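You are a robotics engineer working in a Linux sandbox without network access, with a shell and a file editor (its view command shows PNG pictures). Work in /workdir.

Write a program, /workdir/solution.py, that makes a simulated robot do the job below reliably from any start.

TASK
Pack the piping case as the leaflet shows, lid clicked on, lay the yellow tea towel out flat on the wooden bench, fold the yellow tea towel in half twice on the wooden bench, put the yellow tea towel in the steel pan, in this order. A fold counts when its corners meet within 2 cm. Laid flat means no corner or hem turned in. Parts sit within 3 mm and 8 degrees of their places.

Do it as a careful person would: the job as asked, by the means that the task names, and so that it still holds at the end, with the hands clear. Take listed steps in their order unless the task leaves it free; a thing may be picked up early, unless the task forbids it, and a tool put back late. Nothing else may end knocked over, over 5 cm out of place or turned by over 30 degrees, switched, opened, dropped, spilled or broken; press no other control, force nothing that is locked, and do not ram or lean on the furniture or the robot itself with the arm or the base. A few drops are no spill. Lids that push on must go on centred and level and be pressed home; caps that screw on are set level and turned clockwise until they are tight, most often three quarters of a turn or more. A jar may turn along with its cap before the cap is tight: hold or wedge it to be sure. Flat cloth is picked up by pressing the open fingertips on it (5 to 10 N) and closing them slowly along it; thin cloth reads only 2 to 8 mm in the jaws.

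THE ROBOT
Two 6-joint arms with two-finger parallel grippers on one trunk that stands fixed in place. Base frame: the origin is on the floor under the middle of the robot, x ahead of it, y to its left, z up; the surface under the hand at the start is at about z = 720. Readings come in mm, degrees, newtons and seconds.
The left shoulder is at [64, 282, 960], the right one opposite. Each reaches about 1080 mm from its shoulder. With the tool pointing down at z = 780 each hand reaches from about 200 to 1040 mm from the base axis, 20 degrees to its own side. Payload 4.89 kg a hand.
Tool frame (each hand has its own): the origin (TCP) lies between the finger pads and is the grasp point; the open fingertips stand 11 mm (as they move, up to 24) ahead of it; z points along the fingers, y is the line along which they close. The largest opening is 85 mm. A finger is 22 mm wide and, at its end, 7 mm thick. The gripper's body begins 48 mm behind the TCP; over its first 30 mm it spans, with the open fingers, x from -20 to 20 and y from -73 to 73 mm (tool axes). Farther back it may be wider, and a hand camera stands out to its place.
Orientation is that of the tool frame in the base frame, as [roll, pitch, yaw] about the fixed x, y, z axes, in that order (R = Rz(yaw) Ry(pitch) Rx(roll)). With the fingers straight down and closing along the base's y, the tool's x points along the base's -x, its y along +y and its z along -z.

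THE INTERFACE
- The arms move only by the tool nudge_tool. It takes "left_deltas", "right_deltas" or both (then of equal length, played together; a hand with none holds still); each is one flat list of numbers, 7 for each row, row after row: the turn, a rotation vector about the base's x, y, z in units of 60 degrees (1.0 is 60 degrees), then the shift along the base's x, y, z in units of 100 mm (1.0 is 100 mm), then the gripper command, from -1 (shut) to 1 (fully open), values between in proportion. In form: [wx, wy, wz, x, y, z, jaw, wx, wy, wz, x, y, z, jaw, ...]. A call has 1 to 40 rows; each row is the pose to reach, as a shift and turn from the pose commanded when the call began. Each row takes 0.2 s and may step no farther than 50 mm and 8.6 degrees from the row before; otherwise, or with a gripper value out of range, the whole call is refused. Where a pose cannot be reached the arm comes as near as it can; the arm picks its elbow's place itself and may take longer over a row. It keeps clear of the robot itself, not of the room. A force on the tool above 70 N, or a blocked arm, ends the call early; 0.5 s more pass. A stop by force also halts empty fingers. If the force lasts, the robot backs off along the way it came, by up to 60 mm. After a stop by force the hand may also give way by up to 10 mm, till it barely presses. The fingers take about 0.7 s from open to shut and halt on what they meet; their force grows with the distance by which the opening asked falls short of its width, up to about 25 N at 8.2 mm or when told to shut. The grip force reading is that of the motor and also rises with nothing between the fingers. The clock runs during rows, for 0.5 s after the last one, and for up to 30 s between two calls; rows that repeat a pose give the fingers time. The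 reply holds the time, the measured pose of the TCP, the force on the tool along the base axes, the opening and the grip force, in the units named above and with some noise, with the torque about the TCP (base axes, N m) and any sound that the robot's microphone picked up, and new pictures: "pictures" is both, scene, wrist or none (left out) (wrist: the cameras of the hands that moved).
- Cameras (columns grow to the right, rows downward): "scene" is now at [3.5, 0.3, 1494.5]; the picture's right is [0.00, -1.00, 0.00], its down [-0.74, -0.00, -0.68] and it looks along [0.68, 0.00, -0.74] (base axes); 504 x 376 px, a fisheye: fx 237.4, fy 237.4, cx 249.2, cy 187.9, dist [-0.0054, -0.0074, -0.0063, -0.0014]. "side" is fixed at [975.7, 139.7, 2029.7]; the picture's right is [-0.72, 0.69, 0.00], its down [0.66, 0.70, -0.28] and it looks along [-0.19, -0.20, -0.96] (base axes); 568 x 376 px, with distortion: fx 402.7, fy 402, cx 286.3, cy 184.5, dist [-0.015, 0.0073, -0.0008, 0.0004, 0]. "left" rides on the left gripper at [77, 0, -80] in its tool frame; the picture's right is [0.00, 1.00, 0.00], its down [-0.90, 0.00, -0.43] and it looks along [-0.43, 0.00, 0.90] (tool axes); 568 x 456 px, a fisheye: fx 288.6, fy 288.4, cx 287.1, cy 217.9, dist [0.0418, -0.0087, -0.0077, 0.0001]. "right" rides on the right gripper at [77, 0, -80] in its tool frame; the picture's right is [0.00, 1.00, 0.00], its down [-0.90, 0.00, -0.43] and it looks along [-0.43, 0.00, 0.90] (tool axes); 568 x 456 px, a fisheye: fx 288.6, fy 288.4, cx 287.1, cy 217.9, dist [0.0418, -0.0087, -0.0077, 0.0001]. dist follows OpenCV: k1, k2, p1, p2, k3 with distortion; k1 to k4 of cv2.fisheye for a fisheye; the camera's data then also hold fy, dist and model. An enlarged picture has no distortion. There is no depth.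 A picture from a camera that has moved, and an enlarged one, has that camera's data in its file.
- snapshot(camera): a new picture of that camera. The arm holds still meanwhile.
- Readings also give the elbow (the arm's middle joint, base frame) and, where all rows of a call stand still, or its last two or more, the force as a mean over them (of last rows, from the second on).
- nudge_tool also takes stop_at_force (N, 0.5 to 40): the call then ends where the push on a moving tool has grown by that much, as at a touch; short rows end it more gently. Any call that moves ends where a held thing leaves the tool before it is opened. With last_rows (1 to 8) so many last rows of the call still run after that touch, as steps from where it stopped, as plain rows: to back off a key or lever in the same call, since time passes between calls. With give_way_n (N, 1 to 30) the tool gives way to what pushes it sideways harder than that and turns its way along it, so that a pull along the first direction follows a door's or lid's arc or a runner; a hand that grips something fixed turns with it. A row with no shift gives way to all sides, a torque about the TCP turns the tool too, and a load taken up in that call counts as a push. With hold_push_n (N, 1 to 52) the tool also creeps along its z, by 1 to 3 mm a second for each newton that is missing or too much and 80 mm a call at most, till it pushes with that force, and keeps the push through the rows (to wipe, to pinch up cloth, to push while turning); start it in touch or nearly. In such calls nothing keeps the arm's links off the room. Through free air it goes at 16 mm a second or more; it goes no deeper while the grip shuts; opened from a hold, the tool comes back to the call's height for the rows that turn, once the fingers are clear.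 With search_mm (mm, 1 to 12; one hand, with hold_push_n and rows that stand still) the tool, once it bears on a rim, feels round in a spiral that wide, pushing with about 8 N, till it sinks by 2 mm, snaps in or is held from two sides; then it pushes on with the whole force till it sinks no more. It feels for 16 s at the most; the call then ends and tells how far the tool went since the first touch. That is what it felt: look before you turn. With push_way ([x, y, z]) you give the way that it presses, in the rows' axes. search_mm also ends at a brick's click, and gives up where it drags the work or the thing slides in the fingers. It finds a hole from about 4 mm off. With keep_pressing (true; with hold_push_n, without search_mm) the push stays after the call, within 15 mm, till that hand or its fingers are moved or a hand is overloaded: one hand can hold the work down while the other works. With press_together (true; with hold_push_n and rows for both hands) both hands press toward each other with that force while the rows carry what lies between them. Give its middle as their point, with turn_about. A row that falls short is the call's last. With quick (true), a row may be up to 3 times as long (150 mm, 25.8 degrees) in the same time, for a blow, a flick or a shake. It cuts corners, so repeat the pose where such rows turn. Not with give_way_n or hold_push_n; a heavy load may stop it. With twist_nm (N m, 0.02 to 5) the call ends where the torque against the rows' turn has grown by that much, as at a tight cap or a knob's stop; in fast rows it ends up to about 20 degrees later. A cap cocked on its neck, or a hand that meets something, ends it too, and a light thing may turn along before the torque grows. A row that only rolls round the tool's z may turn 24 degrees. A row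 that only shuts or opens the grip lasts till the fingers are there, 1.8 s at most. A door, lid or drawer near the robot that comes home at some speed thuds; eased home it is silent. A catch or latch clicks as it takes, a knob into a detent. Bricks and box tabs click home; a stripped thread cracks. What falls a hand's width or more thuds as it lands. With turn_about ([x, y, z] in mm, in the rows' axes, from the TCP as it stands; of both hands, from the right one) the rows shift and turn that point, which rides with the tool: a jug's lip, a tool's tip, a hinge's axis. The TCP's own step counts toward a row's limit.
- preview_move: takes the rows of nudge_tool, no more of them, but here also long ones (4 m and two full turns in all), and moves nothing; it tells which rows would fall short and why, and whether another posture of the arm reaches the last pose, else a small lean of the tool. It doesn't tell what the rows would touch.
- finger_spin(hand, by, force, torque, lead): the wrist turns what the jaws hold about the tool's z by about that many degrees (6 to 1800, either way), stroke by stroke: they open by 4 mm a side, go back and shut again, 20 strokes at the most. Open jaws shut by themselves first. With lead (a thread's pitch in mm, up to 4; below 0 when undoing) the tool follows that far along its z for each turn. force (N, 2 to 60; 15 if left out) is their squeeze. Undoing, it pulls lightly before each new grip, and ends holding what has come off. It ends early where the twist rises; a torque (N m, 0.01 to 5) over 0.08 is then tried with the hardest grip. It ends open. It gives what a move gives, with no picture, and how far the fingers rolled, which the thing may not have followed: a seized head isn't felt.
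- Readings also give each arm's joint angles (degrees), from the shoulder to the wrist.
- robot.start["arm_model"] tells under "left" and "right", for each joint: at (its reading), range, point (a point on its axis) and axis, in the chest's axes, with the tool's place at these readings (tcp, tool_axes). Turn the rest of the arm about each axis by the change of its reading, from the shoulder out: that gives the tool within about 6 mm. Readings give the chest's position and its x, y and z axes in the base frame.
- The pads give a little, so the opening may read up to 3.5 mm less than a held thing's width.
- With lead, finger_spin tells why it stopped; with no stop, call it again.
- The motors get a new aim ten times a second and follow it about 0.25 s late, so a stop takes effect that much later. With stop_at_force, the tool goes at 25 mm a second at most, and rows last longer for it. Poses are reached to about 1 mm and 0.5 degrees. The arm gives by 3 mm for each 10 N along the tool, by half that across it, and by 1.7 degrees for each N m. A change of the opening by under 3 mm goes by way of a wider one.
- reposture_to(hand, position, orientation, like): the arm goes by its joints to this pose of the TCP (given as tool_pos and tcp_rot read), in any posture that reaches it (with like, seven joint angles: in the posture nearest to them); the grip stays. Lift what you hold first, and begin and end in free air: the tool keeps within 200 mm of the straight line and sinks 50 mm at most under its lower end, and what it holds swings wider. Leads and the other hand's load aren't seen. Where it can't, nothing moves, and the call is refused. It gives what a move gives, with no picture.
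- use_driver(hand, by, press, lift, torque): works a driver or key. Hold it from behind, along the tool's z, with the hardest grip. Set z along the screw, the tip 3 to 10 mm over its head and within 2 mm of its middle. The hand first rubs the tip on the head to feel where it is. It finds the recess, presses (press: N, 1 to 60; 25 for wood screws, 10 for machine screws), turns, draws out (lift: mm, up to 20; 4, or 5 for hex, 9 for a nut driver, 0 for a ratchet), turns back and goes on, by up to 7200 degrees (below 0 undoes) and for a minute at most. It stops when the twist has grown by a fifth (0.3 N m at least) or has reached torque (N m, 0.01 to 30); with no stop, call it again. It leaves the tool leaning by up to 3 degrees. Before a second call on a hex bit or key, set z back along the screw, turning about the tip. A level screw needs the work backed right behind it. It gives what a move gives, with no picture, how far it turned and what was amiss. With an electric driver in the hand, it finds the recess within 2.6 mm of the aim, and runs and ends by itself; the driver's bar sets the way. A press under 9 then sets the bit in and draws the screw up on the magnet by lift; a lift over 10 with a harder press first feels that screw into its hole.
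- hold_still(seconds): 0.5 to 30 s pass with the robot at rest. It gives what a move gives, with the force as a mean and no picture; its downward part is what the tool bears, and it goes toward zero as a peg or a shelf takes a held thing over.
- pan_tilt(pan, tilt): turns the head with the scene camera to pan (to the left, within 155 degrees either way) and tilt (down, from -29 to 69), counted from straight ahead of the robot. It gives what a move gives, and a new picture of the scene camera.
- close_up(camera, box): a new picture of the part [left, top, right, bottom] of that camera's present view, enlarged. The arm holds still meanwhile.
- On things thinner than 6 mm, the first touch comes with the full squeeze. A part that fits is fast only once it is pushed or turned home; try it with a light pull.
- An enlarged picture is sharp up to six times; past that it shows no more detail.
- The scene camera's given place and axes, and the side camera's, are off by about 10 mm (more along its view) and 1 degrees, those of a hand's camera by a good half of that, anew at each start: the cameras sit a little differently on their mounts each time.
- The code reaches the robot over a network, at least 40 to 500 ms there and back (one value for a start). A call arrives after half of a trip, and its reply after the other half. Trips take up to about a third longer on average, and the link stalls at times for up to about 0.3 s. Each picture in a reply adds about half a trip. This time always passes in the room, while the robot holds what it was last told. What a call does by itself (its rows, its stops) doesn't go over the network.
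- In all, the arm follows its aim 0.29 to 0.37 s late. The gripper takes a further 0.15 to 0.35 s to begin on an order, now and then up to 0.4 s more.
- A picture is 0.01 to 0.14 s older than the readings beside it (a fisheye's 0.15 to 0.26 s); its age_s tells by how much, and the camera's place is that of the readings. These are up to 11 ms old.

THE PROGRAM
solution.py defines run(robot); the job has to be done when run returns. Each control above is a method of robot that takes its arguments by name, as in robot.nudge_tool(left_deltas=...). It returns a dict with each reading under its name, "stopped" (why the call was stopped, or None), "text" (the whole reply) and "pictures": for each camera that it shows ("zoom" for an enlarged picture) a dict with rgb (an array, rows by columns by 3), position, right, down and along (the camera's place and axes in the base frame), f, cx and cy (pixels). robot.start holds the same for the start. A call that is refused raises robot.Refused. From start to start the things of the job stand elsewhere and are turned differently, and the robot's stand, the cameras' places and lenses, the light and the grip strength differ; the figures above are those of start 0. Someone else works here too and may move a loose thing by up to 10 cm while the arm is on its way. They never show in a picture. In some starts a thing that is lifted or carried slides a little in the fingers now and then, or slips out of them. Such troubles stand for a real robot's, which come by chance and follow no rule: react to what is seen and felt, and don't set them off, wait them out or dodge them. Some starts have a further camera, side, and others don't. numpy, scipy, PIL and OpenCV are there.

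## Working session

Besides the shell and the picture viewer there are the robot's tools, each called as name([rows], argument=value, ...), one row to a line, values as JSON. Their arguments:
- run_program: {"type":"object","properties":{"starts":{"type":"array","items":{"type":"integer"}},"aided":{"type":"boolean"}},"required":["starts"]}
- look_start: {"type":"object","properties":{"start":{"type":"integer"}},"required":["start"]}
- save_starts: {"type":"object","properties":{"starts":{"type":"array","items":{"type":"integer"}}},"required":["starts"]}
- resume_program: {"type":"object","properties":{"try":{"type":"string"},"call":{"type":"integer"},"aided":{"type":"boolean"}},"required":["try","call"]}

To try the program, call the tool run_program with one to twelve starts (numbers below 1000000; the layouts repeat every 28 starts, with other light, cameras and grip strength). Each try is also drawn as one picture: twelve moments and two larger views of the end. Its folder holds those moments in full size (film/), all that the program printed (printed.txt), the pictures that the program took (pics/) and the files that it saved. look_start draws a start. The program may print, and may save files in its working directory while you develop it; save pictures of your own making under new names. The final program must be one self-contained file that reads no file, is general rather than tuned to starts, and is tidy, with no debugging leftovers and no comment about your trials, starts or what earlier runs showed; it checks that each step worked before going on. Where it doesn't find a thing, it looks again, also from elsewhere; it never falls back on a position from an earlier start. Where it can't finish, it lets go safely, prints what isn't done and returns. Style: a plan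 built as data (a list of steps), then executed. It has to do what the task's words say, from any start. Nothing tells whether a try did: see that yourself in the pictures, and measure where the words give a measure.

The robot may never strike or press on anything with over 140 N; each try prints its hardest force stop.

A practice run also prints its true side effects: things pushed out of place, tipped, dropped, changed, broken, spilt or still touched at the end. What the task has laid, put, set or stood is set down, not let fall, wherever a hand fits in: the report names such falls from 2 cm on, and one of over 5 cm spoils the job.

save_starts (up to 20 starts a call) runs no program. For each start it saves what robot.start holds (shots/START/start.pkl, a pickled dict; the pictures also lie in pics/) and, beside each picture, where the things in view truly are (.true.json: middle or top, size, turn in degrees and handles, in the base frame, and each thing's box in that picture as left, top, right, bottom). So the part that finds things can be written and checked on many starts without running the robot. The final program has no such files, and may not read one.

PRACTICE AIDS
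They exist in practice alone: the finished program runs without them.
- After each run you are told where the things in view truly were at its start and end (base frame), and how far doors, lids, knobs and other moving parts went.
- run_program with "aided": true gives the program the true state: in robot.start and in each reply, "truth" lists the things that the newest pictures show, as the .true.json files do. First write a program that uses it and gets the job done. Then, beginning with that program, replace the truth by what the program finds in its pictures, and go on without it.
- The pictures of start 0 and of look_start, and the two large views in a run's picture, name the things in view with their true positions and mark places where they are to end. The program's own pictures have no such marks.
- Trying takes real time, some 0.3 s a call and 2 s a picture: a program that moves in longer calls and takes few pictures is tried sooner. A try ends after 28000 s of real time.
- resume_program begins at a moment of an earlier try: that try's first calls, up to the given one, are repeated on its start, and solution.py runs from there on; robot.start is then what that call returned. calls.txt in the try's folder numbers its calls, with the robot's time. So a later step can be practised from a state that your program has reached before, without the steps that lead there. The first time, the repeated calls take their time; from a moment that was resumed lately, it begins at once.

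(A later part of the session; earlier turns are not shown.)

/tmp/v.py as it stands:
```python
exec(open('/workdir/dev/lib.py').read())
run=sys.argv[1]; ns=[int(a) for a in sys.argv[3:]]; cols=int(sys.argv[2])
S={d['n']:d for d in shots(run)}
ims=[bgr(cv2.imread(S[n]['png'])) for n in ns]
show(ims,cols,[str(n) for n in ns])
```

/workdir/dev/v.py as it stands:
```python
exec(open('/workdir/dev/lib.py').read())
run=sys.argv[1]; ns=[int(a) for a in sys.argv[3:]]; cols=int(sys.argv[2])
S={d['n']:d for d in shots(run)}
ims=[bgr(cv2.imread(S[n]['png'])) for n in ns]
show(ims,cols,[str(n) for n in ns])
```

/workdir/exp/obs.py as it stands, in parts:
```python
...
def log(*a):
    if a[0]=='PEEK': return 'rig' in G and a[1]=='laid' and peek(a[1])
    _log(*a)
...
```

```bash
cd /workdir; cat > dev/p2.py <<'E'
import sys,re,glob
for f in sorted(glob.glob('/workdir/runs/03[01]_start*/log.txt')):
    L=open(f).read().split('\n'); stage=''
    for i,l in enumerate(L):
        if l.startswith('====='): stage=l
        if 'again' in stage:
            if l.startswith('SCHEME'): print(f.split('/')[3][-8:],re.search(r'\{.*?\}',l)[0],re.findall(r"'(.)': \[(\d+)",l))
            if l.startswith('  PINCH'):
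                k=i-1; rows=[]
                while not re.search(r' [lr](9|10|11) .*F',L[k]) or 'stopped' in L[k]: k-=1
                for q in L[k-1:i]:
                    m=re.search(r' [lr](\d+) \[.*, (\S+)\] F\[(\S+), (\S+), (\S+)\] w(\S+) g(\S+)',q)
                    if m: rows.append(f'z{m[2]} F{float(m[5]):.0f} w{m[6]} g{float(m[7]):.0f}')
                print('   ',l.split()[1][0],l.split()[3],'|',' ; '.join(rows))
E
python dev/p2.py | cut -c1-190
```

```text
start139 {'right': ([480, -456, 721], -86), 'left': ([469, -301, 721], 94)} [('l', '10'), ('r', '0')]
    r 2.2 | z743.9 F1 w48.3 g0 ; z746.5 F14 w7.6 g0 ; z746.0 F30 w2.2 g23
    r 3.9 | z743.6 F2 w52.6 g1 ; z746.2 F15 w4.3 g11 ; z746.3 F7 w3.9 g34
    l 2.0 | z744.1 F2 w48.1 g0 ; z746.7 F13 w8.4 g0 ; z746.8 F12 w3.3 g6 ; z746.8 F11 w4.2 g0 ; z746.8 F10 w2.0 g33
start140 {'right': ([731, -77, 721], -1), 'left': ([574, -74, 721], 179)} [('l', '10'), ('r', '10')]
    r 4.1 | z745.0 F2 w48.4 g0 ; z747.7 F10 w8.3 g2 ; z747.3 F10 w4.1 g28
    l 5.3 | z744.3 F1 w48.1 g0 ; z747.1 F10 w9.3 g6 ; z747.2 F10 w5.3 g25
start144 {'right': ([766, -191, 721], 1), 'left': ([610, -193, 721], 181)} [('l', '10'), ('r', '10')]
    r 3.6 | z744.6 F2 w48.3 g0 ; z747.4 F14 w9.6 g8 ; z747.4 F12 w3.6 g32
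start144 {'right': ([803, -192, 721], 1), 'left': ([647, -194, 721], 181)} [('l', '10'), ('r', '10')]
    r 4.0 | z745.1 F1 w48.1 g0 ; z747.6 F10 w8.9 g5 ; z747.6 F9 w8.9 g5 ; z747.5 F6 w5.2 g9 ; z747.5 F5 w4.0 g33
start147 {'left': ([670, -31, 721], 48), 'right': ([565, -146, 721], -132)} [('l', '10'), ('r', '0')]
    l 6.2 | z745.3 F3 w48.0 g0 ; z747.8 F14 w9.4 g13 ; z747.6 F11 w6.2 g26
    r 4.1 | z743.5 F1 w48.3 g0 ; z745.9 F14 w8.1 g4 ; z746.0 F11 w7.5 g4 ; z745.9 F9 w5.1 g9 ; z745.9 F10 w4.1 g32
start153 {'left': ([723, -153, 721], 13), 'right': ([569, -189, 721], -167)} [('l', '10'), ('r', '10')]
    l 3.9 | z745.4 F2 w47.7 g0 ; z747.7 F13 w8.1 g8 ; z747.7 F13 w8.1 g7 ; z747.6 F10 w3.3 g13 ; z747.6 F11 w3.3 g13 ; z747.6 F7 w3.9 g4 ; z747.6 F8 w3.9 g3 ; z747.7 F6 w3.9 g4 ; z747.7 F6 w
    r 6.0 | z744.1 F2 w48.5 g1 ; z746.7 F14 w8.5 g9 ; z746.8 F15 w8.1 g8 ; z746.9 F6 w6.0 g22 ; z746.8 F12 w6.0 g22
start153 {'left': ([737, -152, 721], 14), 'right': ([581, -190, 721], -166)} [('l', '10'), ('r', '10')]
    l 3.3 | z745.2 F2 w48.0 g0 ; z747.8 F9 w7.4 g2 ; z747.8 F9 w3.3 g32
    r 2.4 | z745.0 F1 w48.1 g0 ; z747.3 F10 w6.7 g4 ; z747.5 F7 w2.4 g32
start154 {'right': ([718, 1, 721], -1), 'left': ([564, 3, 721], 179)} [('l', '10'), ('r', '10')]
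    r 3.1 | z745.2 F1 w48.6 g0 ; z747.0 F13 w4.8 g1 ; z747.0 F11 w3.1 g21
    l 5.8 | z744.7 F2 w48.1 g1 ; z747.0 F14 w7.5 g5 ; z747.0 F13 w7.5 g5 ; z747.0 F11 w6.8 g10 ; z747.0 F11 w5.8 g21
start154 {'right': ([734, -16, 721], -4), 'left': ([584, -4, 721], 176)} [('l', '10'), ('r', '10')]
    r 2.1 | z745.1 F2 w48.5 g0 ; z747.5 F14 w7.9 g5 ; z747.5 F12 w7.0 g4 ; z747.3 F9 w2.6 g9 ; z747.3 F10 w2.6 g9 ; z747.4 F6 w3.8 g0 ; z747.3 F6 w2.1 g21
    r 3.7 | z744.6 F1 w51.9 g0 ; z747.8 F15 w6.9 g4 ; z747.8 F16 w6.9 g4 ; z747.7 F13 w4.6 g0 ; z747.6 F12 w3.7 g21
    l 2.5 | z744.5 F2 w48.0 g1 ; z747.1 F14 w9.6 g5 ; z746.6 F12 w3.3 g8 ; z746.5 F8 w3.7 g2 ; z746.4 F8 w2.5 g21
start165 {'right': ([695, 126, 721], 0), 'left': ([540, 127, 721], 180)} [('l', '10'), ('r', '10')]
    r 5.2 | z745.3 F2 w48.2 g0 ; z747.4 F14 w8.2 g4 ; z747.0 F13 w5.2 g35
    l 4.5 | z744.7 F1 w48.0 g1 ; z746.9 F14 w7.0 g8 ; z746.9 F12 w7.0 g7 ; z746.9 F24 w5.4 g13 ; z747.0 F11 w4.5 g38
start169 {'left': ([814, 45, 721], 75), 'right': ([772, -106, 721], -105)} [('l', '10'), ('r', '0')]
    l 2.2 | z745.2 F2 w48.0 g0 ; z747.8 F11 w7.7 g0 ; z747.5 F11 w2.2 g28
    l 1.8 | z744.5 F0 w52.6 g1 ; z747.3 F13 w6.6 g2 ; z747.5 F14 w1.8 g38
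    l 1.9 | z743.6 F2 w56.6 g0 ; z747.4 F14 w7.2 g6 ; z747.5 F13 w7.2 g6 ; z747.1 F10 w2.0 g16 ; z747.1 F10 w2.0 g16 ; z747.2 F7 w2.9 g0 ; z747.1 F7 w1.9 g41
    l 3.1 | z741.9 F1 w60.6 g0 ; z746.9 F15 w7.3 g3 ; z746.8 F13 w3.1 g35
    r 1.5 | z743.1 F1 w47.9 g1 ; z745.8 F12 w7.1 g3 ; z745.6 F12 w1.5 g28
    r 2.6 | z742.6 F2 w52.4 g0 ; z745.7 F13 w3.9 g10 ; z745.7 F12 w2.6 g41
start169 {'left': ([816, 45, 721], 74), 'right': ([773, -106, 721], -106)} [('l', '10'), ('r', '0')]
    l 2.1 | z745.7 F2 w47.9 g0 ; z747.6 F11 w6.7 g6 ; z747.6 F12 w6.7 g5 ; z747.5 F9 w2.1 g18 ; z747.5 F8 w2.1 g18
    l 2.5 | z745.0 F0 w52.4 g0 ; z747.5 F13 w6.3 g1 ; z747.4 F10 w2.5 g36
    l 2.0 | z743.8 F3 w56.0 g0 ; z747.7 F14 w8.5 g5 ; z747.7 F14 w8.5 g5 ; z746.9 F10 w2.5 g5 ; z746.9 F10 w2.5 g6 ; z746.9 F6 w3.4 g0 ; z746.9 F6 w2.0 g41
    l 3.7 | z742.9 F1 w60.9 g1 ; z747.8 F15 w8.5 g8 ; z747.8 F15 w8.5 g8 ; z747.7 F13 w3.7 g40 ; z747.7 F14 w3.7 g40
    r 2.2 | z743.5 F0 w48.4 g1 ; z746.0 F12 w6.9 g4 ; z745.9 F12 w2.2 g35
start171 {'right': ([724, -15, 721], 0), 'left': ([568, -14, 721], 180)} [('l', '20'), ('r', '10')]
    r 2.6 | z745.1 F2 w48.6 g0 ; z747.2 F12 w9.5 g6 ; z747.2 F11 w2.6 g24
    r 5.2 | z744.0 F3 w52.1 g0 ; z747.5 F13 w8.7 g2 ; z747.3 F14 w5.2 g20
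    l 5.9 | z745.1 F1 w48.2 g0 ; z747.8 F12 w9.9 g4 ; z747.9 F12 w5.9 g18
start172 {'right': ([797, -193, 721], 2), 'left': ([640, -197, 721], 182)} [('l', '10'), ('r', '20')]
    r 3.5 | z745.1 F2 w48.4 g0 ; z747.7 F12 w4.9 g13 ; z747.8 F10 w3.5 g25
    l 5.9 | z744.1 F2 w48.4 g1 ; z747.0 F11 w9.1 g6 ; z747.0 F12 w5.9 g20
start176 {'right': ([776, -55, 721], 1), 'left': ([619, -58, 721], 181)} [('l', '10'), ('r', '20')]
    r 6.6 | z745.1 F1 w48.4 g0 ; z747.6 F12 w9.4 g4 ; z747.7 F12 w6.6 g23
    l 5.4 | z744.4 F1 w48.1 g0 ; z747.2 F12 w9.0 g6 ; z747.3 F10 w5.4 g23
start184 {'right': ([768, -125, 721], -91), 'left': ([770, 31, 721], 89)} [('l', '10'), ('r', '0')]
    r 2.1 | z743.1 F2 w48.3 g0 ; z746.3 F12 w7.8 g4 ; z746.3 F12 w7.5 g3 ; z745.9 F9 w3.4 g4 ; z746.0 F8 w3.4 g4 ; z746.0 F6 w3.7 g2 ; z746.0 F6 w2.1 g28
    l 2.5 | z745.7 F2 w48.4 g0 ; z747.9 F12 w7.1 g4 ; z747.9 F10 w7.1 g3 ; z747.8 F8 w2.7 g12 ; z747.8 F8 w2.7 g12 ; z748.0 F4 w3.8 g1 ; z748.0 F4 w2.5 g28
    l 2.5 | z744.5 F3 w51.6 g1 ; z746.7 F13 w7.4 g1 ; z746.9 F12 w2.5 g19
    l 2.7 | z743.5 F2 w55.9 g0 ; z747.0 F14 w6.8 g2 ; z747.0 F15 w2.7 g25
    l 2.3 | z742.5 F2 w60.6 g0 ; z747.2 F14 w8.1 g0 ; z747.2 F13 w2.3 g18
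start194 {'right': ([489, -496, 721], -106), 'left': ([532, -345, 721], 74)} [('l', '10'), ('r', '0')]
    r 6.3 | z744.2 F1 w47.9 g0 ; z746.7 F11 w7.2 g8 ; z746.8 F5 w7.2 g8 ; z746.7 F7 w6.7 g10 ; z746.8 F6 w6.3 g25
    l 4.8 | z744.6 F1 w47.9 g0 ; z747.2 F11 w7.2 g5 ; z747.2 F11 w7.2 g6 ; z747.2 F10 w5.3 g7 ; z747.2 F9 w4.8 g25
```

```bash
cd /workdir; cat dev/watch.py | head -30; grep -n "HEMS" runs/031_start142/log.txt | cut -c1-220; python dev/v.py 031_start142 3 351 368 538 605 622 668
```

```text
"""python dev/watch.py RUN:n,n,n ... : top-down views of the watch pictures at (or just before) these calls, with true corners"""
import sys
def log(*a): pass
exec(open('/workdir/dev/lib.py').read())
ims=[]; labs=[]
for arg in sys.argv[1:]:
    run,ns=arg.split(':'); rig=mkrig(run); S=list(shots(run))
    for n in map(int,ns.split(',')):
        d=[d for d in S if d['n']<=n][-1]; v=mkview(rig,d); t=d['truth'].get('yellow tea towel')
        c=np.mean(t['own_corners'],0) if t else v.on_level(v.centre,722)
        sh=Sheet(Pose(at_height(c,722),np.array([[0,-1,0],[-1,0,0],[0,0,-1.]])),(520,520),1.7)
        im,seen=v.flatten(sh); g=im.astype(np.float32); y=g[...,1]; hp=y-cv2.GaussianBlur(y,(0,0),9); im=np.clip(g*0.85+2.0*cv2.GaussianBlur(hp,(0,0),0.8)[...,None],0,255).astype(np.uint8)
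        for k,q in enumerate(t['own_corners'] if t else []):
            p=tuple(int(x) for x in sh.to_pixels(v.cast(np.array(q),722))); cv2.circle(im,p,2,(255,0,0),-1); cv2.putText(im,str(k),(p[0]+3,p[1]-3),0,0.45,(0,0,255),1)
        ims.append(im); labs.append(f"{run[9:]} {d['n']} {t['lies_open'] if t else ''}")
show(ims[:25],5,labs[:25])
423:HEMS [([888, -309], 35, 1.8), ([773, -291], 88, 5.1), ([660, -385], -166, 6.5), ([681, -432], -176, 6.2), ([703, -473], -118, 5.0), ([740, -529], -147, 4.7)]
506:HEMS [([489, -529], -75, 4.6), ([792, -414], -45, 1.3), ([799, -317], 44, 1.2), ([460, -264], 137, 1.7), ([455, -505], -146, 4.1)]
748:HEMS [([544, -308], 127, 0.4), ([504, -498], -158, 3.1)]
866:HEMS [([471, -549], -127, 1.6), ([794, -530], -63, 0.8), ([820, -245], 25, 2.1), ([792, -221], 68, 2.8), ([461, -248], 141, 0.8)]
943:HEMS [([538, -603], -97, 1.3), ([855, -452], -40, 1.6), ([809, -204], 59, 1.1), ([457, -311], 144, 1.5)]
```

View /workdir/view/a.png

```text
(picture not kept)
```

```bash
cd /workdir; cat src/i_plan.py; cat src/f_outline.py
```

```text
# ---------------------------------------------------------------- planning how the hands lead the cloth

HOVER = 85.0
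RELEASE_OPENING = 46.0
HELD_WIDTH = 0.8
ONE_LAYER, TWO_LAYERS, FOUR_LAYERS = (1.5, 3.4), (2.85, FULL_OPENING), (3.0, FULL_OPENING)
LEANS = rotation(np.outer(np.arange(-40.0, 41.0, 10.0), [0, 1, 0]))
SKEWED_LEANS = np.vstack([turn(UP, skew) @ LEANS for skew in (0, -20, 20, -40, 40)])
TILTS = rotation([np.zeros(3)] + [heading(360 * k / count) * tilt for tilt, count in ((12, 8), (24, 12), (36, 12), (48, 12), (60, 12))
                                  for k in range(count)])


class Unreachable(Blocked):
    """No plan was found, and nothing has moved."""


@dataclass
class Aim:
    """Where a hand's fingertips are to be. The ridge of cloth between them runs along `yaw`, out to the cloth's edge,
    and the hand leans about it by the angle `lean`.

    In a pinch with an `anchor`, the finger on that side stays where it is, on the cloth, and the other comes from beside the cloth.
    A pinch presses with `force`, and has the layers that it is meant to take if its `thickness` is in this range.
    """

    point: np.ndarray
    yaw: float
    opening: float = 0.0
    pinching: bool = False
    anchor: np.ndarray = None
    thickness: tuple = (ONE_LAYER[0], FULL_OPENING)
    lean: float = 0.0
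    force: float = 7.0
    may_skew: bool = False

    @staticmethod
    def of(tool, flip):
        """The aim that a shut hand meets in this pose."""
        upright = Rotation.align_vectors([-UP], [tool.r[:, 2]])[0].as_matrix() @ tool.r
        return Aim(tool.advanced(finger_reach(0)).p, bearing(-upright[:, 0]) - flip)

    def tools(self, flip):
        """The tool poses that will do, as arrays, and a cost for each; `flip` tells on which side the camera is."""
        wished = turn(heading(self.yaw), self.lean) @ level_frame(self.point, self.yaw + flip).r * [-1, 1, -1]
        r = wished @ (SKEWED_LEANS if self.may_skew else LEANS if self.pinching else TILTS)
        off_lean, tilt = np.degrees([np.arcsin(abs(r[:, :, 2] @ wished[:, 1])), np.arccos(np.clip(r[:, :, 2] @ wished[:, 2], -1, 1))])
        first_touch = r[:, :, 0] * np.clip(-4 * r[:, 2:, 0], -1, 1) * [8, 8, 0] * self.pinching
        lift = 11 * abs(r[:, 2, 0]) + (self.opening / 2 + 7) * abs(r[:, 2, 1])
        p = self.point - first_touch + UP * lift[:, None] - r[:, :, 2] * finger_reach(self.opening)
        if self.lean:
            return p, r, 0.12 * tilt + off_lean * (1.2 if self.opening else 0.3)
        skew = np.degrees(np.arccos(np.clip(r[:, :, 1] @ wished[:, 1], -1, 1)))
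        return p, r, (tilt * (0.5 + tilt / 40) + 2 * off_lean if self.opening else 0.12 * tilt) + 3.5 * skew * self.may_skew


@dataclass
class Hang:
    """How cloth hangs from the hands. For each hand: how far to the left of the middle it is, and which way its
    ridge points, both as seen along the way in which the cloth is laid. If it is loose, it is drawn taut first."""

    holds: dict
    drop: float
    loose: bool = False

    @staticmethod
    def pairs(span, ridge, drop, loose=False):
        """The two ways in which the hands can share a pair of holds."""
        return [Hang({"left": (side * span / 2, side * ridge), "right": (-side * span / 2, -side * ridge)}, drop, loose)
                for side in (1, -1)]

    @property
    def span(self):
        return sum(abs(left) for left, _ in self.holds.values())

    @property
    def sides(self):
        return {hand: np.sign(left) for hand, (left, _) in self.holds.items()}

    def spanning(self, span):
        return Hang({hand: (np.sign(left) * span / 2, ridge) for hand, (left, ridge) in self.holds.items()}, self.drop)

    def station(self, frame, opening=0.0, pinching=False, lean=0.0):
        return {hand: Aim(frame.to_base([0, left, 0]), bearing(frame.r[:, 0]) + ridge, opening, pinching, lean=lean * np.sign(ridge))
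                for hand, (left, ridge) in self.holds.items()}

    def lifting(self, start, middle, goal):
        """Stations from the aims at the start, by way of a point over the cloth's middle, to the frame in which it hangs."""
        hands = sorted(start, key=lambda hand: self.holds[hand][0])
        across = start[hands[-1]].point - start[hands[0]].point
        first = bearing(across) - 90 if len(hands) == 2 else start[hands[0]].yaw - self.holds[hands[0]][1]
        swing = wrap(bearing(goal.r[:, 0]) - first)
        carried = self.spanning(min(np.linalg.norm(across), self.span) - 10 * self.loose)
        clear = min(min(aim.point[2] for aim in start.values()) + 50, middle[2])
        stations = [{hand: Aim(at_height(aim.point, max(aim.point[2], clear)), aim.yaw) for hand, aim in start.items()}]
        for share in np.linspace(0, 1, int(max(abs(swing) / 28, dist(middle, goal.p) / 170)) + 2):
            holds = {hand: (left, ridge + (1 - share) * wrap(start[hand].yaw - first - ridge))
                     for hand, (left, ridge) in carried.holds.items()}
            stations.append(Hang(holds, self.drop).station(level_frame(middle + (goal.p - middle) * share, first + swing * share)))
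        return stations


@dataclass
class Lay:
    """A way to lay hanging cloth down: its lower end comes to rest at the frame's origin, and the hands go along x.

    The cloth comes down `run_in` mm short of the origin, which may be beyond the bench's edge, and is drawn along from
    its first touch, lest its end be turned under. So much of it as is `heaped` is let straight down first. The hands end
    at `height`, and go no more than `farthest`. Hands that `lean` ahead spare the layers of a fold the bend that shifts them. A hem that leads is set down
    backwards, with the fingers pointing ahead, so that it does not come to lie under the cloth.
    """

    frame: Pose
    cost: float
    run_in: float
    height: float
    over_edge: bool = False
    heaped: float = 0.0
    hem_leads: bool = False
    lean: float = 0.0
    farthest: float = np.inf

    @property
    def opening(self):
        """How far the fingers open at the end."""
        return 22.0 if self.lean else RELEASE_OPENING

    def at(self, ahead, left=0.0, up=0.0, turned=0.0):
        return level_frame(self.frame.to_base([ahead, left, up]), bearing(self.frame.r[:, 0]) + turned)

    def path(self, drop):
        low, top, drop = self.height, drop * 1.06 + 16, drop - self.heaped
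        end = drop - low * (0.35 + 0.65 * low / drop)
        if self.over_edge:
            meeting = (0.5 if self.hem_leads else 0.12) * drop
            down = [(-self.run_in, (drop + meeting) / 2), (-self.run_in, meeting), (0.45 * drop, 0.1 * drop + 25 * self.hem_leads)]
        else:
            down = [(-0.6 * self.run_in, drop), (0.12 * drop - 0.2 * self.run_in, 0.88 * drop), (0.45 * drop, 0.57 * drop),
                    (min(0.8 * drop, drop - low), 0.22 * drop)]
        down = [(ahead, max(up, low)) for ahead, up in [(-self.run_in, top)] + down]
        last = [(end - 0.06 * drop, low + 0.04 * drop), (end, low)]
        if self.hem_leads:
            last = [(end, low + 32), (end - 1, low + 10), (end - 3, low), (end - 3, low)]
        return [self.at(min(ahead, self.farthest), 0, up) for ahead, up in down + last]

    def stations(self, hang):
        *path, last = self.path(hang.drop)
        leans = [0.0] * (len(path) - 3) + [-40.0] * 3 if self.hem_leads else [0.0] + [self.lean] * (len(path) - 1)
        return [*(hang.station(frame, lean=lean) for frame, lean in zip(path, leans)),
                hang.station(last, self.opening * (self.height < 40), lean=self.lean)]

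    def leaving(self, hang):
        """The station to which leaning hands draw back from the cloth."""
        back = self.path(hang.drop)[-1].shifted(self.frame.r @ turn([0, 1, 0], self.lean) @ UP * 28)
        return [hang.station(back, self.opening, lean=self.lean)] if self.lean else []


@dataclass
class Scheme:
    """One way to take the cloth up and lay it down again. Of the `sequels`, which are stations, one has to be possible after it."""

    cost: float
    pinches: dict
    hang: Hang
    lay: Lay
    sequels: list
    at_corners: bool = False
    flips: dict = None
    lifting: dict = None
    laying: dict = None
    leaving: dict = None


class Planner:
    """Chooses how the hands tilt along their stations, so that both reach them and keep clear of all things and of each other."""

    IGNORED = ("bench", "towel")
    ROOM_GAP = 9.0

    def __init__(self, rig):
        self.rig = rig
        self.refused = {hand: [] for hand in HANDS}

    def reachable(self, hand, aim, flip):
        """Of an aim's tool poses, or of one fixed pose: those in reach, their costs and their joint angles."""
        arm, fixed = self.rig.arms[hand], isinstance(aim, Pose)
        p, r, costs = (*stacked([aim]), np.zeros(1)) if fixed else aim.tools(flip)
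        joints, fits, _ = arm.solve(p, r)
        if not fixed and aim.pinching:
            fits &= arm.solve(p + UP * HOVER, r)[1]
            for tool in self.refused[hand]:
                fits &= np.linalg.norm(p - tool.p, axis=1) + 80 * np.linalg.norm(r - tool.r, axis=(1, 2)) > 45
        spare = np.minimum(joints - arm.low, arm.high - joints)
        costs = costs + np.maximum([0, 0, 10, 0, 10, 45] - spare, 0) @ [0, 0, 1.5, 0, 0.5, 0.12]
        fits |= fixed
        return p[fits], r[fits], costs[fits], joints[fits]

    def estimate(self, stations):
        """A cost by reach alone, with each camera on the side of its own arm."""
        total = 0.0
        for hand, aim in (item for station in stations for item in station.items()):
            flip = 180 * (heading(aim.yaw) @ (aim.point - self.rig.arms[hand].base) < 0)
            total += self.reachable(hand, aim, flip)[2].min(initial=np.inf) if np.isfinite(total) else 0
        return total

    def choices(self, hand, station, flip):
        """The tool poses, costs, joint angles and spheres among which a hand can choose at a station."""
        rig = self.rig
        aim = station.get(hand) or (rig.resting_pose(hand) if rig.is_empty(hand) else rig.pose(hand))
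        p, r, costs, joints = self.reachable(hand, aim, flip)
        poses = [Pose(*pose) for pose in zip(p, r)]
        if poses and isinstance(aim, Aim):
            gaps = rig.clearance(hand, poses, aim.opening, ignore=self.IGNORED)
            costs = costs + np.where(gaps > self.ROOM_GAP, np.maximum(24 - gaps, 0), np.inf)
        keep = [k for k in np.argsort(costs)[:26] if np.isfinite(costs[k])]
        poses = [poses[k] for k in keep]
        return keep and (poses, costs[keep], joints[keep], body_spheres(rig.arms[hand], poses, getattr(aim, "opening", 0.0)))

    @staticmethod
    def gap_costs(first, second):
        (a, ra), (b, rb) = [(centres[:, radii > 15], radii[radii > 15]) for centres, radii in (first, second)]
        apart = cdist(a.reshape(-1, 3), b.reshape(-1, 3)).reshape(len(a), len(ra), len(b), len(rb))
        gaps = (apart - least_distances(ra, rb)[:, None]).min((1, 3))
        return np.where(gaps > 14, 0.5 * np.maximum(50 - gaps, 0), np.inf)

    def solve(self, layers, standing):
        """The least cost of a way through the stations' choices, and each hand's poses on it.
        Hands that are `standing` at the first station already have no choice there."""
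        links, total = [], None
        for before, layer in zip([None] + layers, layers):
            costs = layer[0][1][:, None] + layer[1][1] + (self.gap_costs(layer[0][3], layer[1][3]) if before or not standing else 0)
            if before:
                steps = []
                for (old, _, old_joints, _), (new, _, new_joints, _) in zip(before, layer):
                    old, new = stacked(old)[1], stacked(new)[1]
                    tilting, buckling = cdist(old[:, :, 2], new[:, :, 2]), abs(old[:, None, 2, 0] - new[:, 2, 0])
                    rolls = abs(old_joints[:, None, 5] - new_joints[:, 5]) < 130
                    steps.append(np.where(rolls, 10 * tilting + 30 * tilting ** 2 + 20 * buckling, np.inf))
                halfway = total[:, :, None] + steps[1]
                whole = halfway.min(1)[:, None] + steps[0][:, :, None]
                links.append((whole.argmin(0), halfway.argmin(1)))
                costs += whole.min(0)
            total = costs
            if not np.isfinite(total.min()):
                return np.inf, None
        picks = [np.unravel_index(np.argmin(total), total.shape)]
        for left, right in links[::-1]:
            picks.insert(0, (left[picks[0]], right[left[picks[0]], picks[0][1]]))
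        return total.min(), {hand: [layer[k][0][pick[k]] for layer, pick in zip(layers, picks)] for k, hand in enumerate(HANDS)}

    def is_clear(self, tracks, hands):
        """Whether these hands can also pass between their stations."""
        rig = self.rig
        legs = np.max([[dist(a.p, b.p) for a, b in zip(track, track[1:])] for track in tracks.values()], 0)
        paths = {hand: [a.toward(b, share) for a, b, leg in zip(track, track[1:], legs) for share in np.linspace(0, 1, 4 + int(leg / 25))[1:]]
                 for hand, track in tracks.items()}
        if not len(legs):
            return True
        return gap_between(*(body_spheres(rig.arms[hand], paths[hand], 0.0) for hand in HANDS)).min() > 10 and all(
            rig.arms[hand].follows(paths[hand]) and rig.clearance(hand, paths[hand], 0.0, ignore=self.IGNORED).min() > self.ROOM_GAP - 2
            for hand in hands)

    def edge_is_clear(self, stations):
        """Whether the taut edge of cloth between the hands passes over all that it could push away."""
        ends = np.array([[aim.point for aim in station.values()] for station in stations])
        edge = np.linspace(*np.linspace(ends[:-1], ends[1:], 4).transpose(2, 0, 1, 3), 14) - UP * 25
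        return all(Box.distance(self.rig.things[name], edge).min() > 0 for name in ("pan", "lid", "knob", "leaflet"))

    def best_way(self, stations, flips):
        """The least cost over the flips that are still free, with the hands' poses and their flips."""
        options = {hand: [] for hand in HANDS}
        for hand in HANDS:
            for flip in [flips.get(hand, 0)] if hand in flips or hand not in stations[0] else (0, 180):
                choices = list(itertools.takewhile(bool, (self.choices(hand, station, flip) for station in stations)))
                if len(choices) == len(stations):
                    options[hand].append((flip, choices))
        standing = all(isinstance(stations[0].get(hand), Pose) for hand in HANDS)
        ways = [(*self.solve(list(zip(left[1], right[1])), standing), dict(left=left[0], right=right[0]))
                for left, right in itertools.product(*options.values())]
        for cost, tracks, chosen in sorted(ways, key=lambda way: way[0]):
            if tracks and self.is_clear(tracks, stations[0]):
                return cost, {hand: tracks[hand] for hand in stations[0]}, {hand: chosen[hand] for hand in stations[0]}
        return np.inf, None, None

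    def pinching_order(self, pinches, tracks):
        """An order, the far pinch first if that will do, in which the hands can get to their pinches; None if there is none."""
        rig = self.rig
        for order in itertools.permutations(sorted(pinches, key=lambda hand: -np.linalg.norm(pinches[hand].point))):
            places = {hand: rig.resting_pose(hand) if rig.is_empty(hand) else rig.pose(hand) for hand in HANDS}
            for hand in order:
                if not rig.route(hand, tracks[hand][0].shifted(UP * HOVER), rig.pose(hand) if hand == order[0] else places[hand],
                                 places[other(hand)], opening=FULL_OPENING):
                    break
                places[hand] = tracks[hand][0]
            else:
                return order
        return None

    def work_out(self, scheme, middle, holding):
        """The scheme with its tracks; `holding` has the flip of each hand that holds the cloth already."""
        poses = {hand: self.rig.pose(hand) for hand in holding}
        start = {**{hand: Aim.of(poses[hand], flip) for hand, flip in holding.items()}, **scheme.pinches}
        after = min([self.best_way([sequel], {})[0] for sequel in scheme.sequels], default=0.0)
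        laying = scheme.lay.stations(scheme.hang)
        lifting = [{**poses, **scheme.pinches}] + scheme.hang.lifting(start, middle, scheme.lay.path(scheme.hang.drop)[0])
        cost, tracks, flips = self.best_way(lifting + laying + scheme.lay.leaving(scheme.hang), holding) if np.isfinite(after) else (np.inf, None, None)
        order = tracks and self.pinching_order(scheme.pinches, tracks)
        if order is None:
            return None
        marks = [0, len(lifting), len(lifting) + len(laying), None]
        lifting, laying, leaving = [{hand: track[first:last] for hand, track in tracks.items()} for first, last in zip(marks, marks[1:])]
        return replace(scheme, cost=scheme.cost + scheme.lay.cost + cost + after, flips=flips, lifting=lifting, laying=laying,
                       leaving=leaving, pinches={hand: scheme.pinches[hand] for hand in order})

    def rank(self, schemes):
        """Those of the schemes that may be in reach, the most promising first."""
        costs = []
        for scheme in schemes:
            stations = scheme.lay.stations(scheme.hang)
            costs.append(scheme.cost + scheme.lay.cost + self.estimate([scheme.pinches, *(stations[k] for k in (-1, 0, 2, -2))]))
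            if len(scheme.hang.holds) == 2 and np.isfinite(costs[-1]) and not self.edge_is_clear(stations):
                costs[-1] = np.inf
            if np.isfinite(costs[-1]):
                costs[-1] += min([self.estimate([sequel]) for sequel in scheme.sequels], default=0.0)
        return [schemes[k] for k in np.argsort(costs) if np.isfinite(costs[k])]

    def choose(self, schemes, middle, holding):
        """The best of these schemes that the arms can follow; None if there is none."""
        ranked, found, t0 = self.rank(schemes), [], time.time()
        for tried, k in enumerate(np.unique(np.geomspace(1, len(ranked), 130).astype(int)) if ranked else []):
            found += filter(None, [self.work_out(ranked[k - 1], middle, holding)])
            if len(found) * (tried + 1) >= 25:
                break
        log('  plan',len(schemes),len(ranked),ranked and tried,[round(s.cost) for s in found],round(time.time()-t0))
        return min(found, key=lambda scheme: scheme.cost, default=None)
# ---------------------------------------------------------------- the outline of cloth

def yellow_cloth(view):
    red, green, blue = cv2.split(view.rgb.astype(np.float32))
    return ramp((2 * green - red - blue) / (green + 25), 0.16, 0.32) * ramp(abs(view.hue - 52), 26, 20)


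def shading(view):
    return np.log(view.rgb.mean(2).astype(np.float32) + 10)


def creases(view):
    return np.hypot(*np.gradient(cv2.GaussianBlur(shading(view), (0, 0), 1.0)))


def largest_part(mask):
    count, labels, stats, _ = cv2.connectedComponentsWithStats(mask.astype(np.uint8))
    return labels == 1 + np.argmax(stats[1:, cv2.CC_STAT_AREA]) if count > 1 else np.zeros(mask.shape, bool)


def fitted_line(points):
    """A point on the line that fits these points best, and its direction from the first toward the last."""
    vx, vy, x, y = cv2.fitLine(points[:, :2].astype(np.float32), cv2.DIST_HUBER, 1.0, 0.01, 0.001)[:, 0]
    way = np.array([vx, vy, 0.0])
    return np.array([x, y, points[0, 2]]), way * (1 if way @ (points[-1] - points[0]) >= 0 else -1)


def crossing(first, second):
    (a, u), (b, v) = first, second
    return a + u * np.cross(b - a, v)[2] / (np.cross(u, v)[2] or 1e-9)


class Region:
    """A part of the bench's level: each pixel of the sheet holds its signed distance from the part's outline."""

    def __init__(self, sheet, mask):
        mask = mask.astype(np.uint8)
        self.sheet = sheet
        self.gaps = (cv2.distanceTransform(1 - mask, cv2.DIST_L2, 5) - cv2.distanceTransform(mask, cv2.DIST_L2, 5)) * sheet.scale

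    def plan_distance(self, points):
        pixels = self.sheet.to_pixels(points)
        inside = np.clip(np.round(pixels), 0, np.array(self.gaps.shape[::-1]) - 1).astype(int)
        return self.gaps[inside[..., 1], inside[..., 0]] + np.linalg.norm(pixels - inside, axis=-1) * self.sheet.scale


@dataclass
class Corner:
    """A point that sticks out of an outline toward `yaw`; its flaw is under 1 for a smooth right angle with straight sides."""

    point: np.ndarray
    yaw: float
    flaw: float


class Cloth(Region):
    """Cloth on the bench. Its outline runs counterclockwise in even steps; it is `sure` where it is seen from both sides."""

    STEP = 2.0

    def __init__(self, sheet, mask, seen, views):
        super().__init__(sheet, mask)
        self.views = views
        contour = max(cv2.findContours(mask.astype(np.uint8), cv2.RETR_EXTERNAL, cv2.CHAIN_APPROX_NONE)[0], key=len)[:, 0]
        points = ndimage.gaussian_filter1d(sheet.to_base(contour), 1.0, axis=0, mode="wrap")
        points = points[::1 if np.cross(points, np.roll(points, -1, 0))[:, 2].sum() > 0 else -1]
        marks = np.cumsum(np.linalg.norm(points - np.roll(points, 1, 0), axis=1))
        points = np.column_stack([np.interp(np.arange(0, marks[-1], self.STEP), marks, axis, period=marks[-1]) for axis in points.T])
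        outward = np.cross(np.roll(points, -2, 0) - np.roll(points, 2, 0), UP)
        self.outline = points + outward / np.maximum(np.linalg.norm(outward, axis=1, keepdims=True), 1e-9) * sheet.scale / 2
        self.sure = Region(sheet, ~np.pad(seen[1:-1, 1:-1], 1)).plan_distance(self.outline) > 3 * sheet.scale
        self.area = mask.sum() * sheet.scale ** 2
        self.middle = sheet.to_base(np.argwhere(mask).mean(0)[::-1])

    @staticmethod
    def find(views, sheet):
        values, seen = merged(views, sheet, yellow_cloth)
        mask = ndimage.binary_fill_holes(cv2.morphologyEx((values > 0.5).astype(np.uint8), cv2.MORPH_CLOSE, np.ones((3, 3))))
        mask = largest_part(cv2.morphologyEx(mask.astype(np.uint8), cv2.MORPH_OPEN, np.ones((3, 3))))
        return Cloth(sheet, mask, seen, views) if mask.sum() * sheet.scale ** 2 > 2000 else None

    def distance(self, points):
        aside, above = self.plan_distance(points), points[..., 2] - self.sheet.frame.p[2]
        return np.maximum(np.maximum(aside, 0.9 * aside + 0.4 * (above - 10)), above - 70)

    def corners(self):
        back, ahead = self.outline - np.roll(self.outline, 14, 0), np.roll(self.outline, -14, 0) - self.outline
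        turning = np.degrees(np.arctan2(np.cross(back, ahead)[:, 2], np.sum(back * ahead, 1)))
        found = []
        for k in np.flatnonzero((turning > 40) & (turning == ndimage.maximum_filter1d(turning, 29, mode="wrap"))):
            near = (k + np.arange(-25, 26)) % len(self.outline)
            sides = self.outline[near[:22]], self.outline[near[-22:]]
            lines = [fitted_line(side) for side in sides]
            angle = wrap(bearing(lines[1][1]) - bearing(lines[0][1]))
            bent = max(np.abs(np.cross(way, side - point)[:, 2]).max() for side, (point, way) in zip(sides, lines))
            blunt = np.linalg.norm(self.outline[near] - crossing(*lines), axis=1).min()
            flaw, yaw = np.linalg.norm([(angle - 90) / 18, bent / 4.5, blunt / 9]), bearing(lines[0][1] - lines[1][1])
            point = crossing(*lines) if flaw < 1.2 else self.outline[k]
            if self.sure[near[15:-15]].all():
                found.append(Corner(point, yaw, math.hypot(flaw, max(self.roughness(point - heading(yaw) * 45) - 1, 0))))
        return found

    def bluntness(self, corner, yaw):
        """How much cloth there is just behind the tip of a corner that points toward `yaw`: 1 for a sharp right angle."""
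        sheet = Sheet.around(corner, (100, 100), 0.7, yaw)
        depths = np.sort(sheet.points()[largest_part(merged(self.views, sheet, yellow_cloth)[0] > 0.5)] @ -heading(yaw))
        return np.sum(depths < depths[12] + 12) * sheet.scale ** 2 / 209 if len(depths) > 12 else np.inf

    def roughness(self, point, radius=36.0):
        """How creased the cloth is round a point: about 1 where it lies smooth."""
        sheet = Sheet.around(point, (2 * radius,) * 2, 2.0)
        values, seen = merged(self.views, sheet, creases)
        inside = seen & (self.plan_distance(sheet.points()) < -6) & (np.linalg.norm(sheet.points() - point, axis=-1) < radius)
        return values[inside].mean() / 0.0055 if inside.any() else 4.0

    def edge_on_top(self, corner):
        """How plainly one of a corner's edges runs on over other cloth, as that of an upper layer does."""
        strengths = [0.0]
        for view, side, skew in itertools.product(self.views[-1:], (-135, 135), np.arange(-6, 6.1, 1.5)):
            frame = level_frame(corner.point, corner.yaw + side + skew)
            points = frame.to_base(np.dstack([*np.meshgrid(np.arange(-9, 9.1, 0.5), np.arange(30, 230, 1.0))[::-1], np.zeros((200, 37))]))
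            rows = np.flatnonzero(((self.plan_distance(points) < -3) & view.sees(points)).all(1))[:45]
            if len(rows) > 20:
                profile = np.median(np.diff(view.sample(shading(view), view.project(points[rows])), axis=1), 0)
                strengths.append(np.abs(ndimage.gaussian_filter1d(profile, 1.0) - ndimage.gaussian_filter1d(profile, 5.0))[5:-5].max())
        return max(strengths)

    def quadrangle(self):
        """The corners, counterclockwise, of the four straight sides that fit the outline best."""
        corners = np.array([at_height(xy, self.middle[2]) for xy in cv2.boxPoints(cv2.minAreaRect(self.outline[:, :2].astype(np.float32)))])
        corners = corners[np.argsort([bearing(corner - corners.mean(0)) for corner in corners])]
        lines = []
        for a, b in zip(corners, np.roll(corners, -1, 0)):
            along, inward = level_frame(a, bearing(b - a)).to_local(self.outline)[:, :2].T
            side = (abs(along / dist(a, b) - 0.5) < 0.42) & (inward < 35)
            lines.append(fitted_line(self.outline[side][np.argsort(along[side])]) if side.sum() > 5 else (a, unit(b - a)))
        return np.array([crossing(lines[k - 1], lines[k]) for k in range(4)])

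    def shift_to(self, newer, around, radius):
        """How far the outline round a point has moved in a newer sight of it; None if it is no longer like itself."""
        points = newer.outline[newer.sure & (np.linalg.norm(newer.outline - around, axis=1) < radius)][::2]
        if len(points) < 12:
            return None
        shifts = np.dstack([*np.meshgrid(*[np.arange(-36.0, 37.0, 2.0)] * 2), np.zeros((37, 37))]).reshape(-1, 3)
        misses = np.minimum(np.abs(self.plan_distance(points - shifts[:, None])), 12)
        best = np.argmin(misses.mean(1) + 0.04 * np.linalg.norm(shifts, axis=1))
        log('  shift',shifts[best],round(misses[best].mean(),1),round(np.mean(misses[best] < 7),2),len(points))
        return shifts[best] if np.mean(misses[best] < 7) > 0.4 else None
```

```bash
cd /workdir; python dev/watch.py 031_start169:282,314,343,379,408,440,469,503,532,664 031_start172:400,429,489,494,510 031_start184:453,509,521,556,538; python dev/hems.py 031 | cut -c1-150 | tail -40
```

```text
1  False 311 171 open 0.79 0.86 short [-4, 71] tips-trail short [24, 44] flap [18, -2] moved [50, 16] [2, 3] z [5, 3] 32 36 ['8', '28']
1  False 311 172 open 0.81 0.94 short [-3, 41] tips-trail short [28, 49] flap [19, 19] moved [49, 29] [-1, 3] z [5, 4] 32 36 ['4', '28']
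1  False 311 176 open 0.86 0.98 short [-5, 4] tips-trail short [25, 13] flap [18, 9] moved [51, 41] [1, 2] z [4, 10] 32 36 ['22', '28']
1  False 311 194 open 0.82 0.95 short [21, 7] tips-trail short [22, 22] flap [18, 23] moved [17, 28] [-5, -3] z [17, 4] 0 36 ['16', '40']
1  False 410 169 open 0.89 0.96 short [4, 13] tips-trail short [15, 16] flap [18, 9] moved [48, 60] [17, 28] z [3, 5] 32 36 ['4', '28']
1  False 410 169 open 0.91 0.98 short [4, 0] tips-trail short [22, -14] flap [16, 7] moved [44, 30] [3, 13] z [3, 4] 32 36 ['4', '28']
1  False 410 171 open 0.77 0.85 short [31, 0] tips-trail short [45, 17] flap [18, 15] moved [33, 42] [0, 2] z [5, 4] 36 32 ['28', '28']
1  False 410 194 open 0.69 0.75 short [114, 169] tips-trail short [119, 205] flap [15, 54] moved [22, 34] [-6, 14] z [17, 4] 0 36 ['16', '32']
2  False 311 172 open 0.89 0.98 short [18, -3] tips-trail short [21, 26] flap [17, 18] moved [23, 58] [-2, 9] z [6, 7] 0 32 ['16', '32']
2  False 311 172 open 0.88 1.0 short [-2, -3] tips-trail short [25, 22] flap [19, 18] moved [51, 50] [5, 5] z [4, 6] 32 32 ['28', '32']
2  False 311 176 open 0.89 0.97 short [-6, 19] tips-trail short [20, 24] flap [20, 21] moved [46, 19] [2, -3] z [4, 11] 32 0 ['16', '36']
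2  False 311 176 open 0.86 1.0 short [-6, -4] tips-trail short [24, 25] flap [19, 18] moved [52, 52] [3, 3] z [5, 9] 32 32 ['40', '36']
2  False 311 194 open 0.85 0.96 short [11, -8] tips-trail short [24, 26] flap [12, 20] moved [32, 51] [-7, -1] z [17, 5] 0 32 ['41', '28']
2  False 410 169 open 0.88 0.97 short [0, 32] tips-trail short [18, 47] flap [18, 17] moved [48, 42] [10, 6] z [5, 4] 32 32 ['28', '28']
2  False 410 169 open 0.9 0.98 short [-5, 20] tips-trail short [14, 37] flap [18, 15] moved [43, 43] [4, 3] z [4, 4] 32 32 ['28', '28']
2  False 410 169 open 0.9 0.95 short [-1, 35] tips-trail short [15, 38] flap [18, 13] moved [45, 36] [9, 8] z [4, 4] 32 32 ['28', '28']
2  False 410 169 open 0.92 1.0 short [-3, -5] tips-trail short [14, 15] flap [18, 15] moved [42, 46] [5, 3] z [5, 5] 32 32 ['28', '28']
2  False 410 171 open 0.92 1.0 short [-1, -3] tips-trail short [15, 12] flap [17, 15] moved [43, 43] [6, 5] z [4, 3] 32 32 ['28', '28']
2  False 410 184 open 0.92 1.0 short [-5, -4] tips-trail short [15, 18] flap [18, 17] moved [45, 45] [5, 2] z [5, 5] 32 32 ['28', '28']
2  False 410 194 open 0.9 0.99 short [-2, 7] tips-trail short [17, 12] flap [17, 17] moved [45, 30] [5, 4] z [7, 5] 32 19 ['32', '28']
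2  True 311 169 open 0.87 1.0 short [-4, -5] tips-trail short [26, 22] flap [20, 20] moved [52, 48] [4, 3] z [5, 5] 32 32 ['28', '28']
2  True 410 169 open 0.91 0.95 short [24, 9] tips-trail short [13, 15] flap [14, 18] moved [13, 26] [0, 0] z [11, 8] 0 0 ['40', '32']
2  True 410 169 open 0.91 0.96 short [30, 9] tips-trail short [13, 13] flap [15, 18] moved [6, 24] [0, 0] z [11, 9] 0 0 ['40', '32']
2  True 410 169 open 0.9 0.94 short [28, 9] tips-trail short [16, 16] flap [14, 25] moved [12, 20] [0, 0] z [11, 8] 0 0 ['40', '32']
2  True 410 169 open 0.91 0.95 short [18, 7] tips-trail short [15, 16] flap [14, 25] moved [21, 22] [0, 0] z [9, 9] 0 0 ['40', '32']
2  True 410 171 open 0.9 0.96 short [-1, -2] tips-trail short [-6, 15] flap [2, 17] moved [36, 42] [5, 4] z [5, 4] 32 32 ['28', '28']
2  True 410 184 open 0.91 0.96 short [13, 19] tips-trail short [11, 15] flap [17, 17] moved [19, 17] [0, 0] z [10, 4] 0 0 ['40', '28']
```

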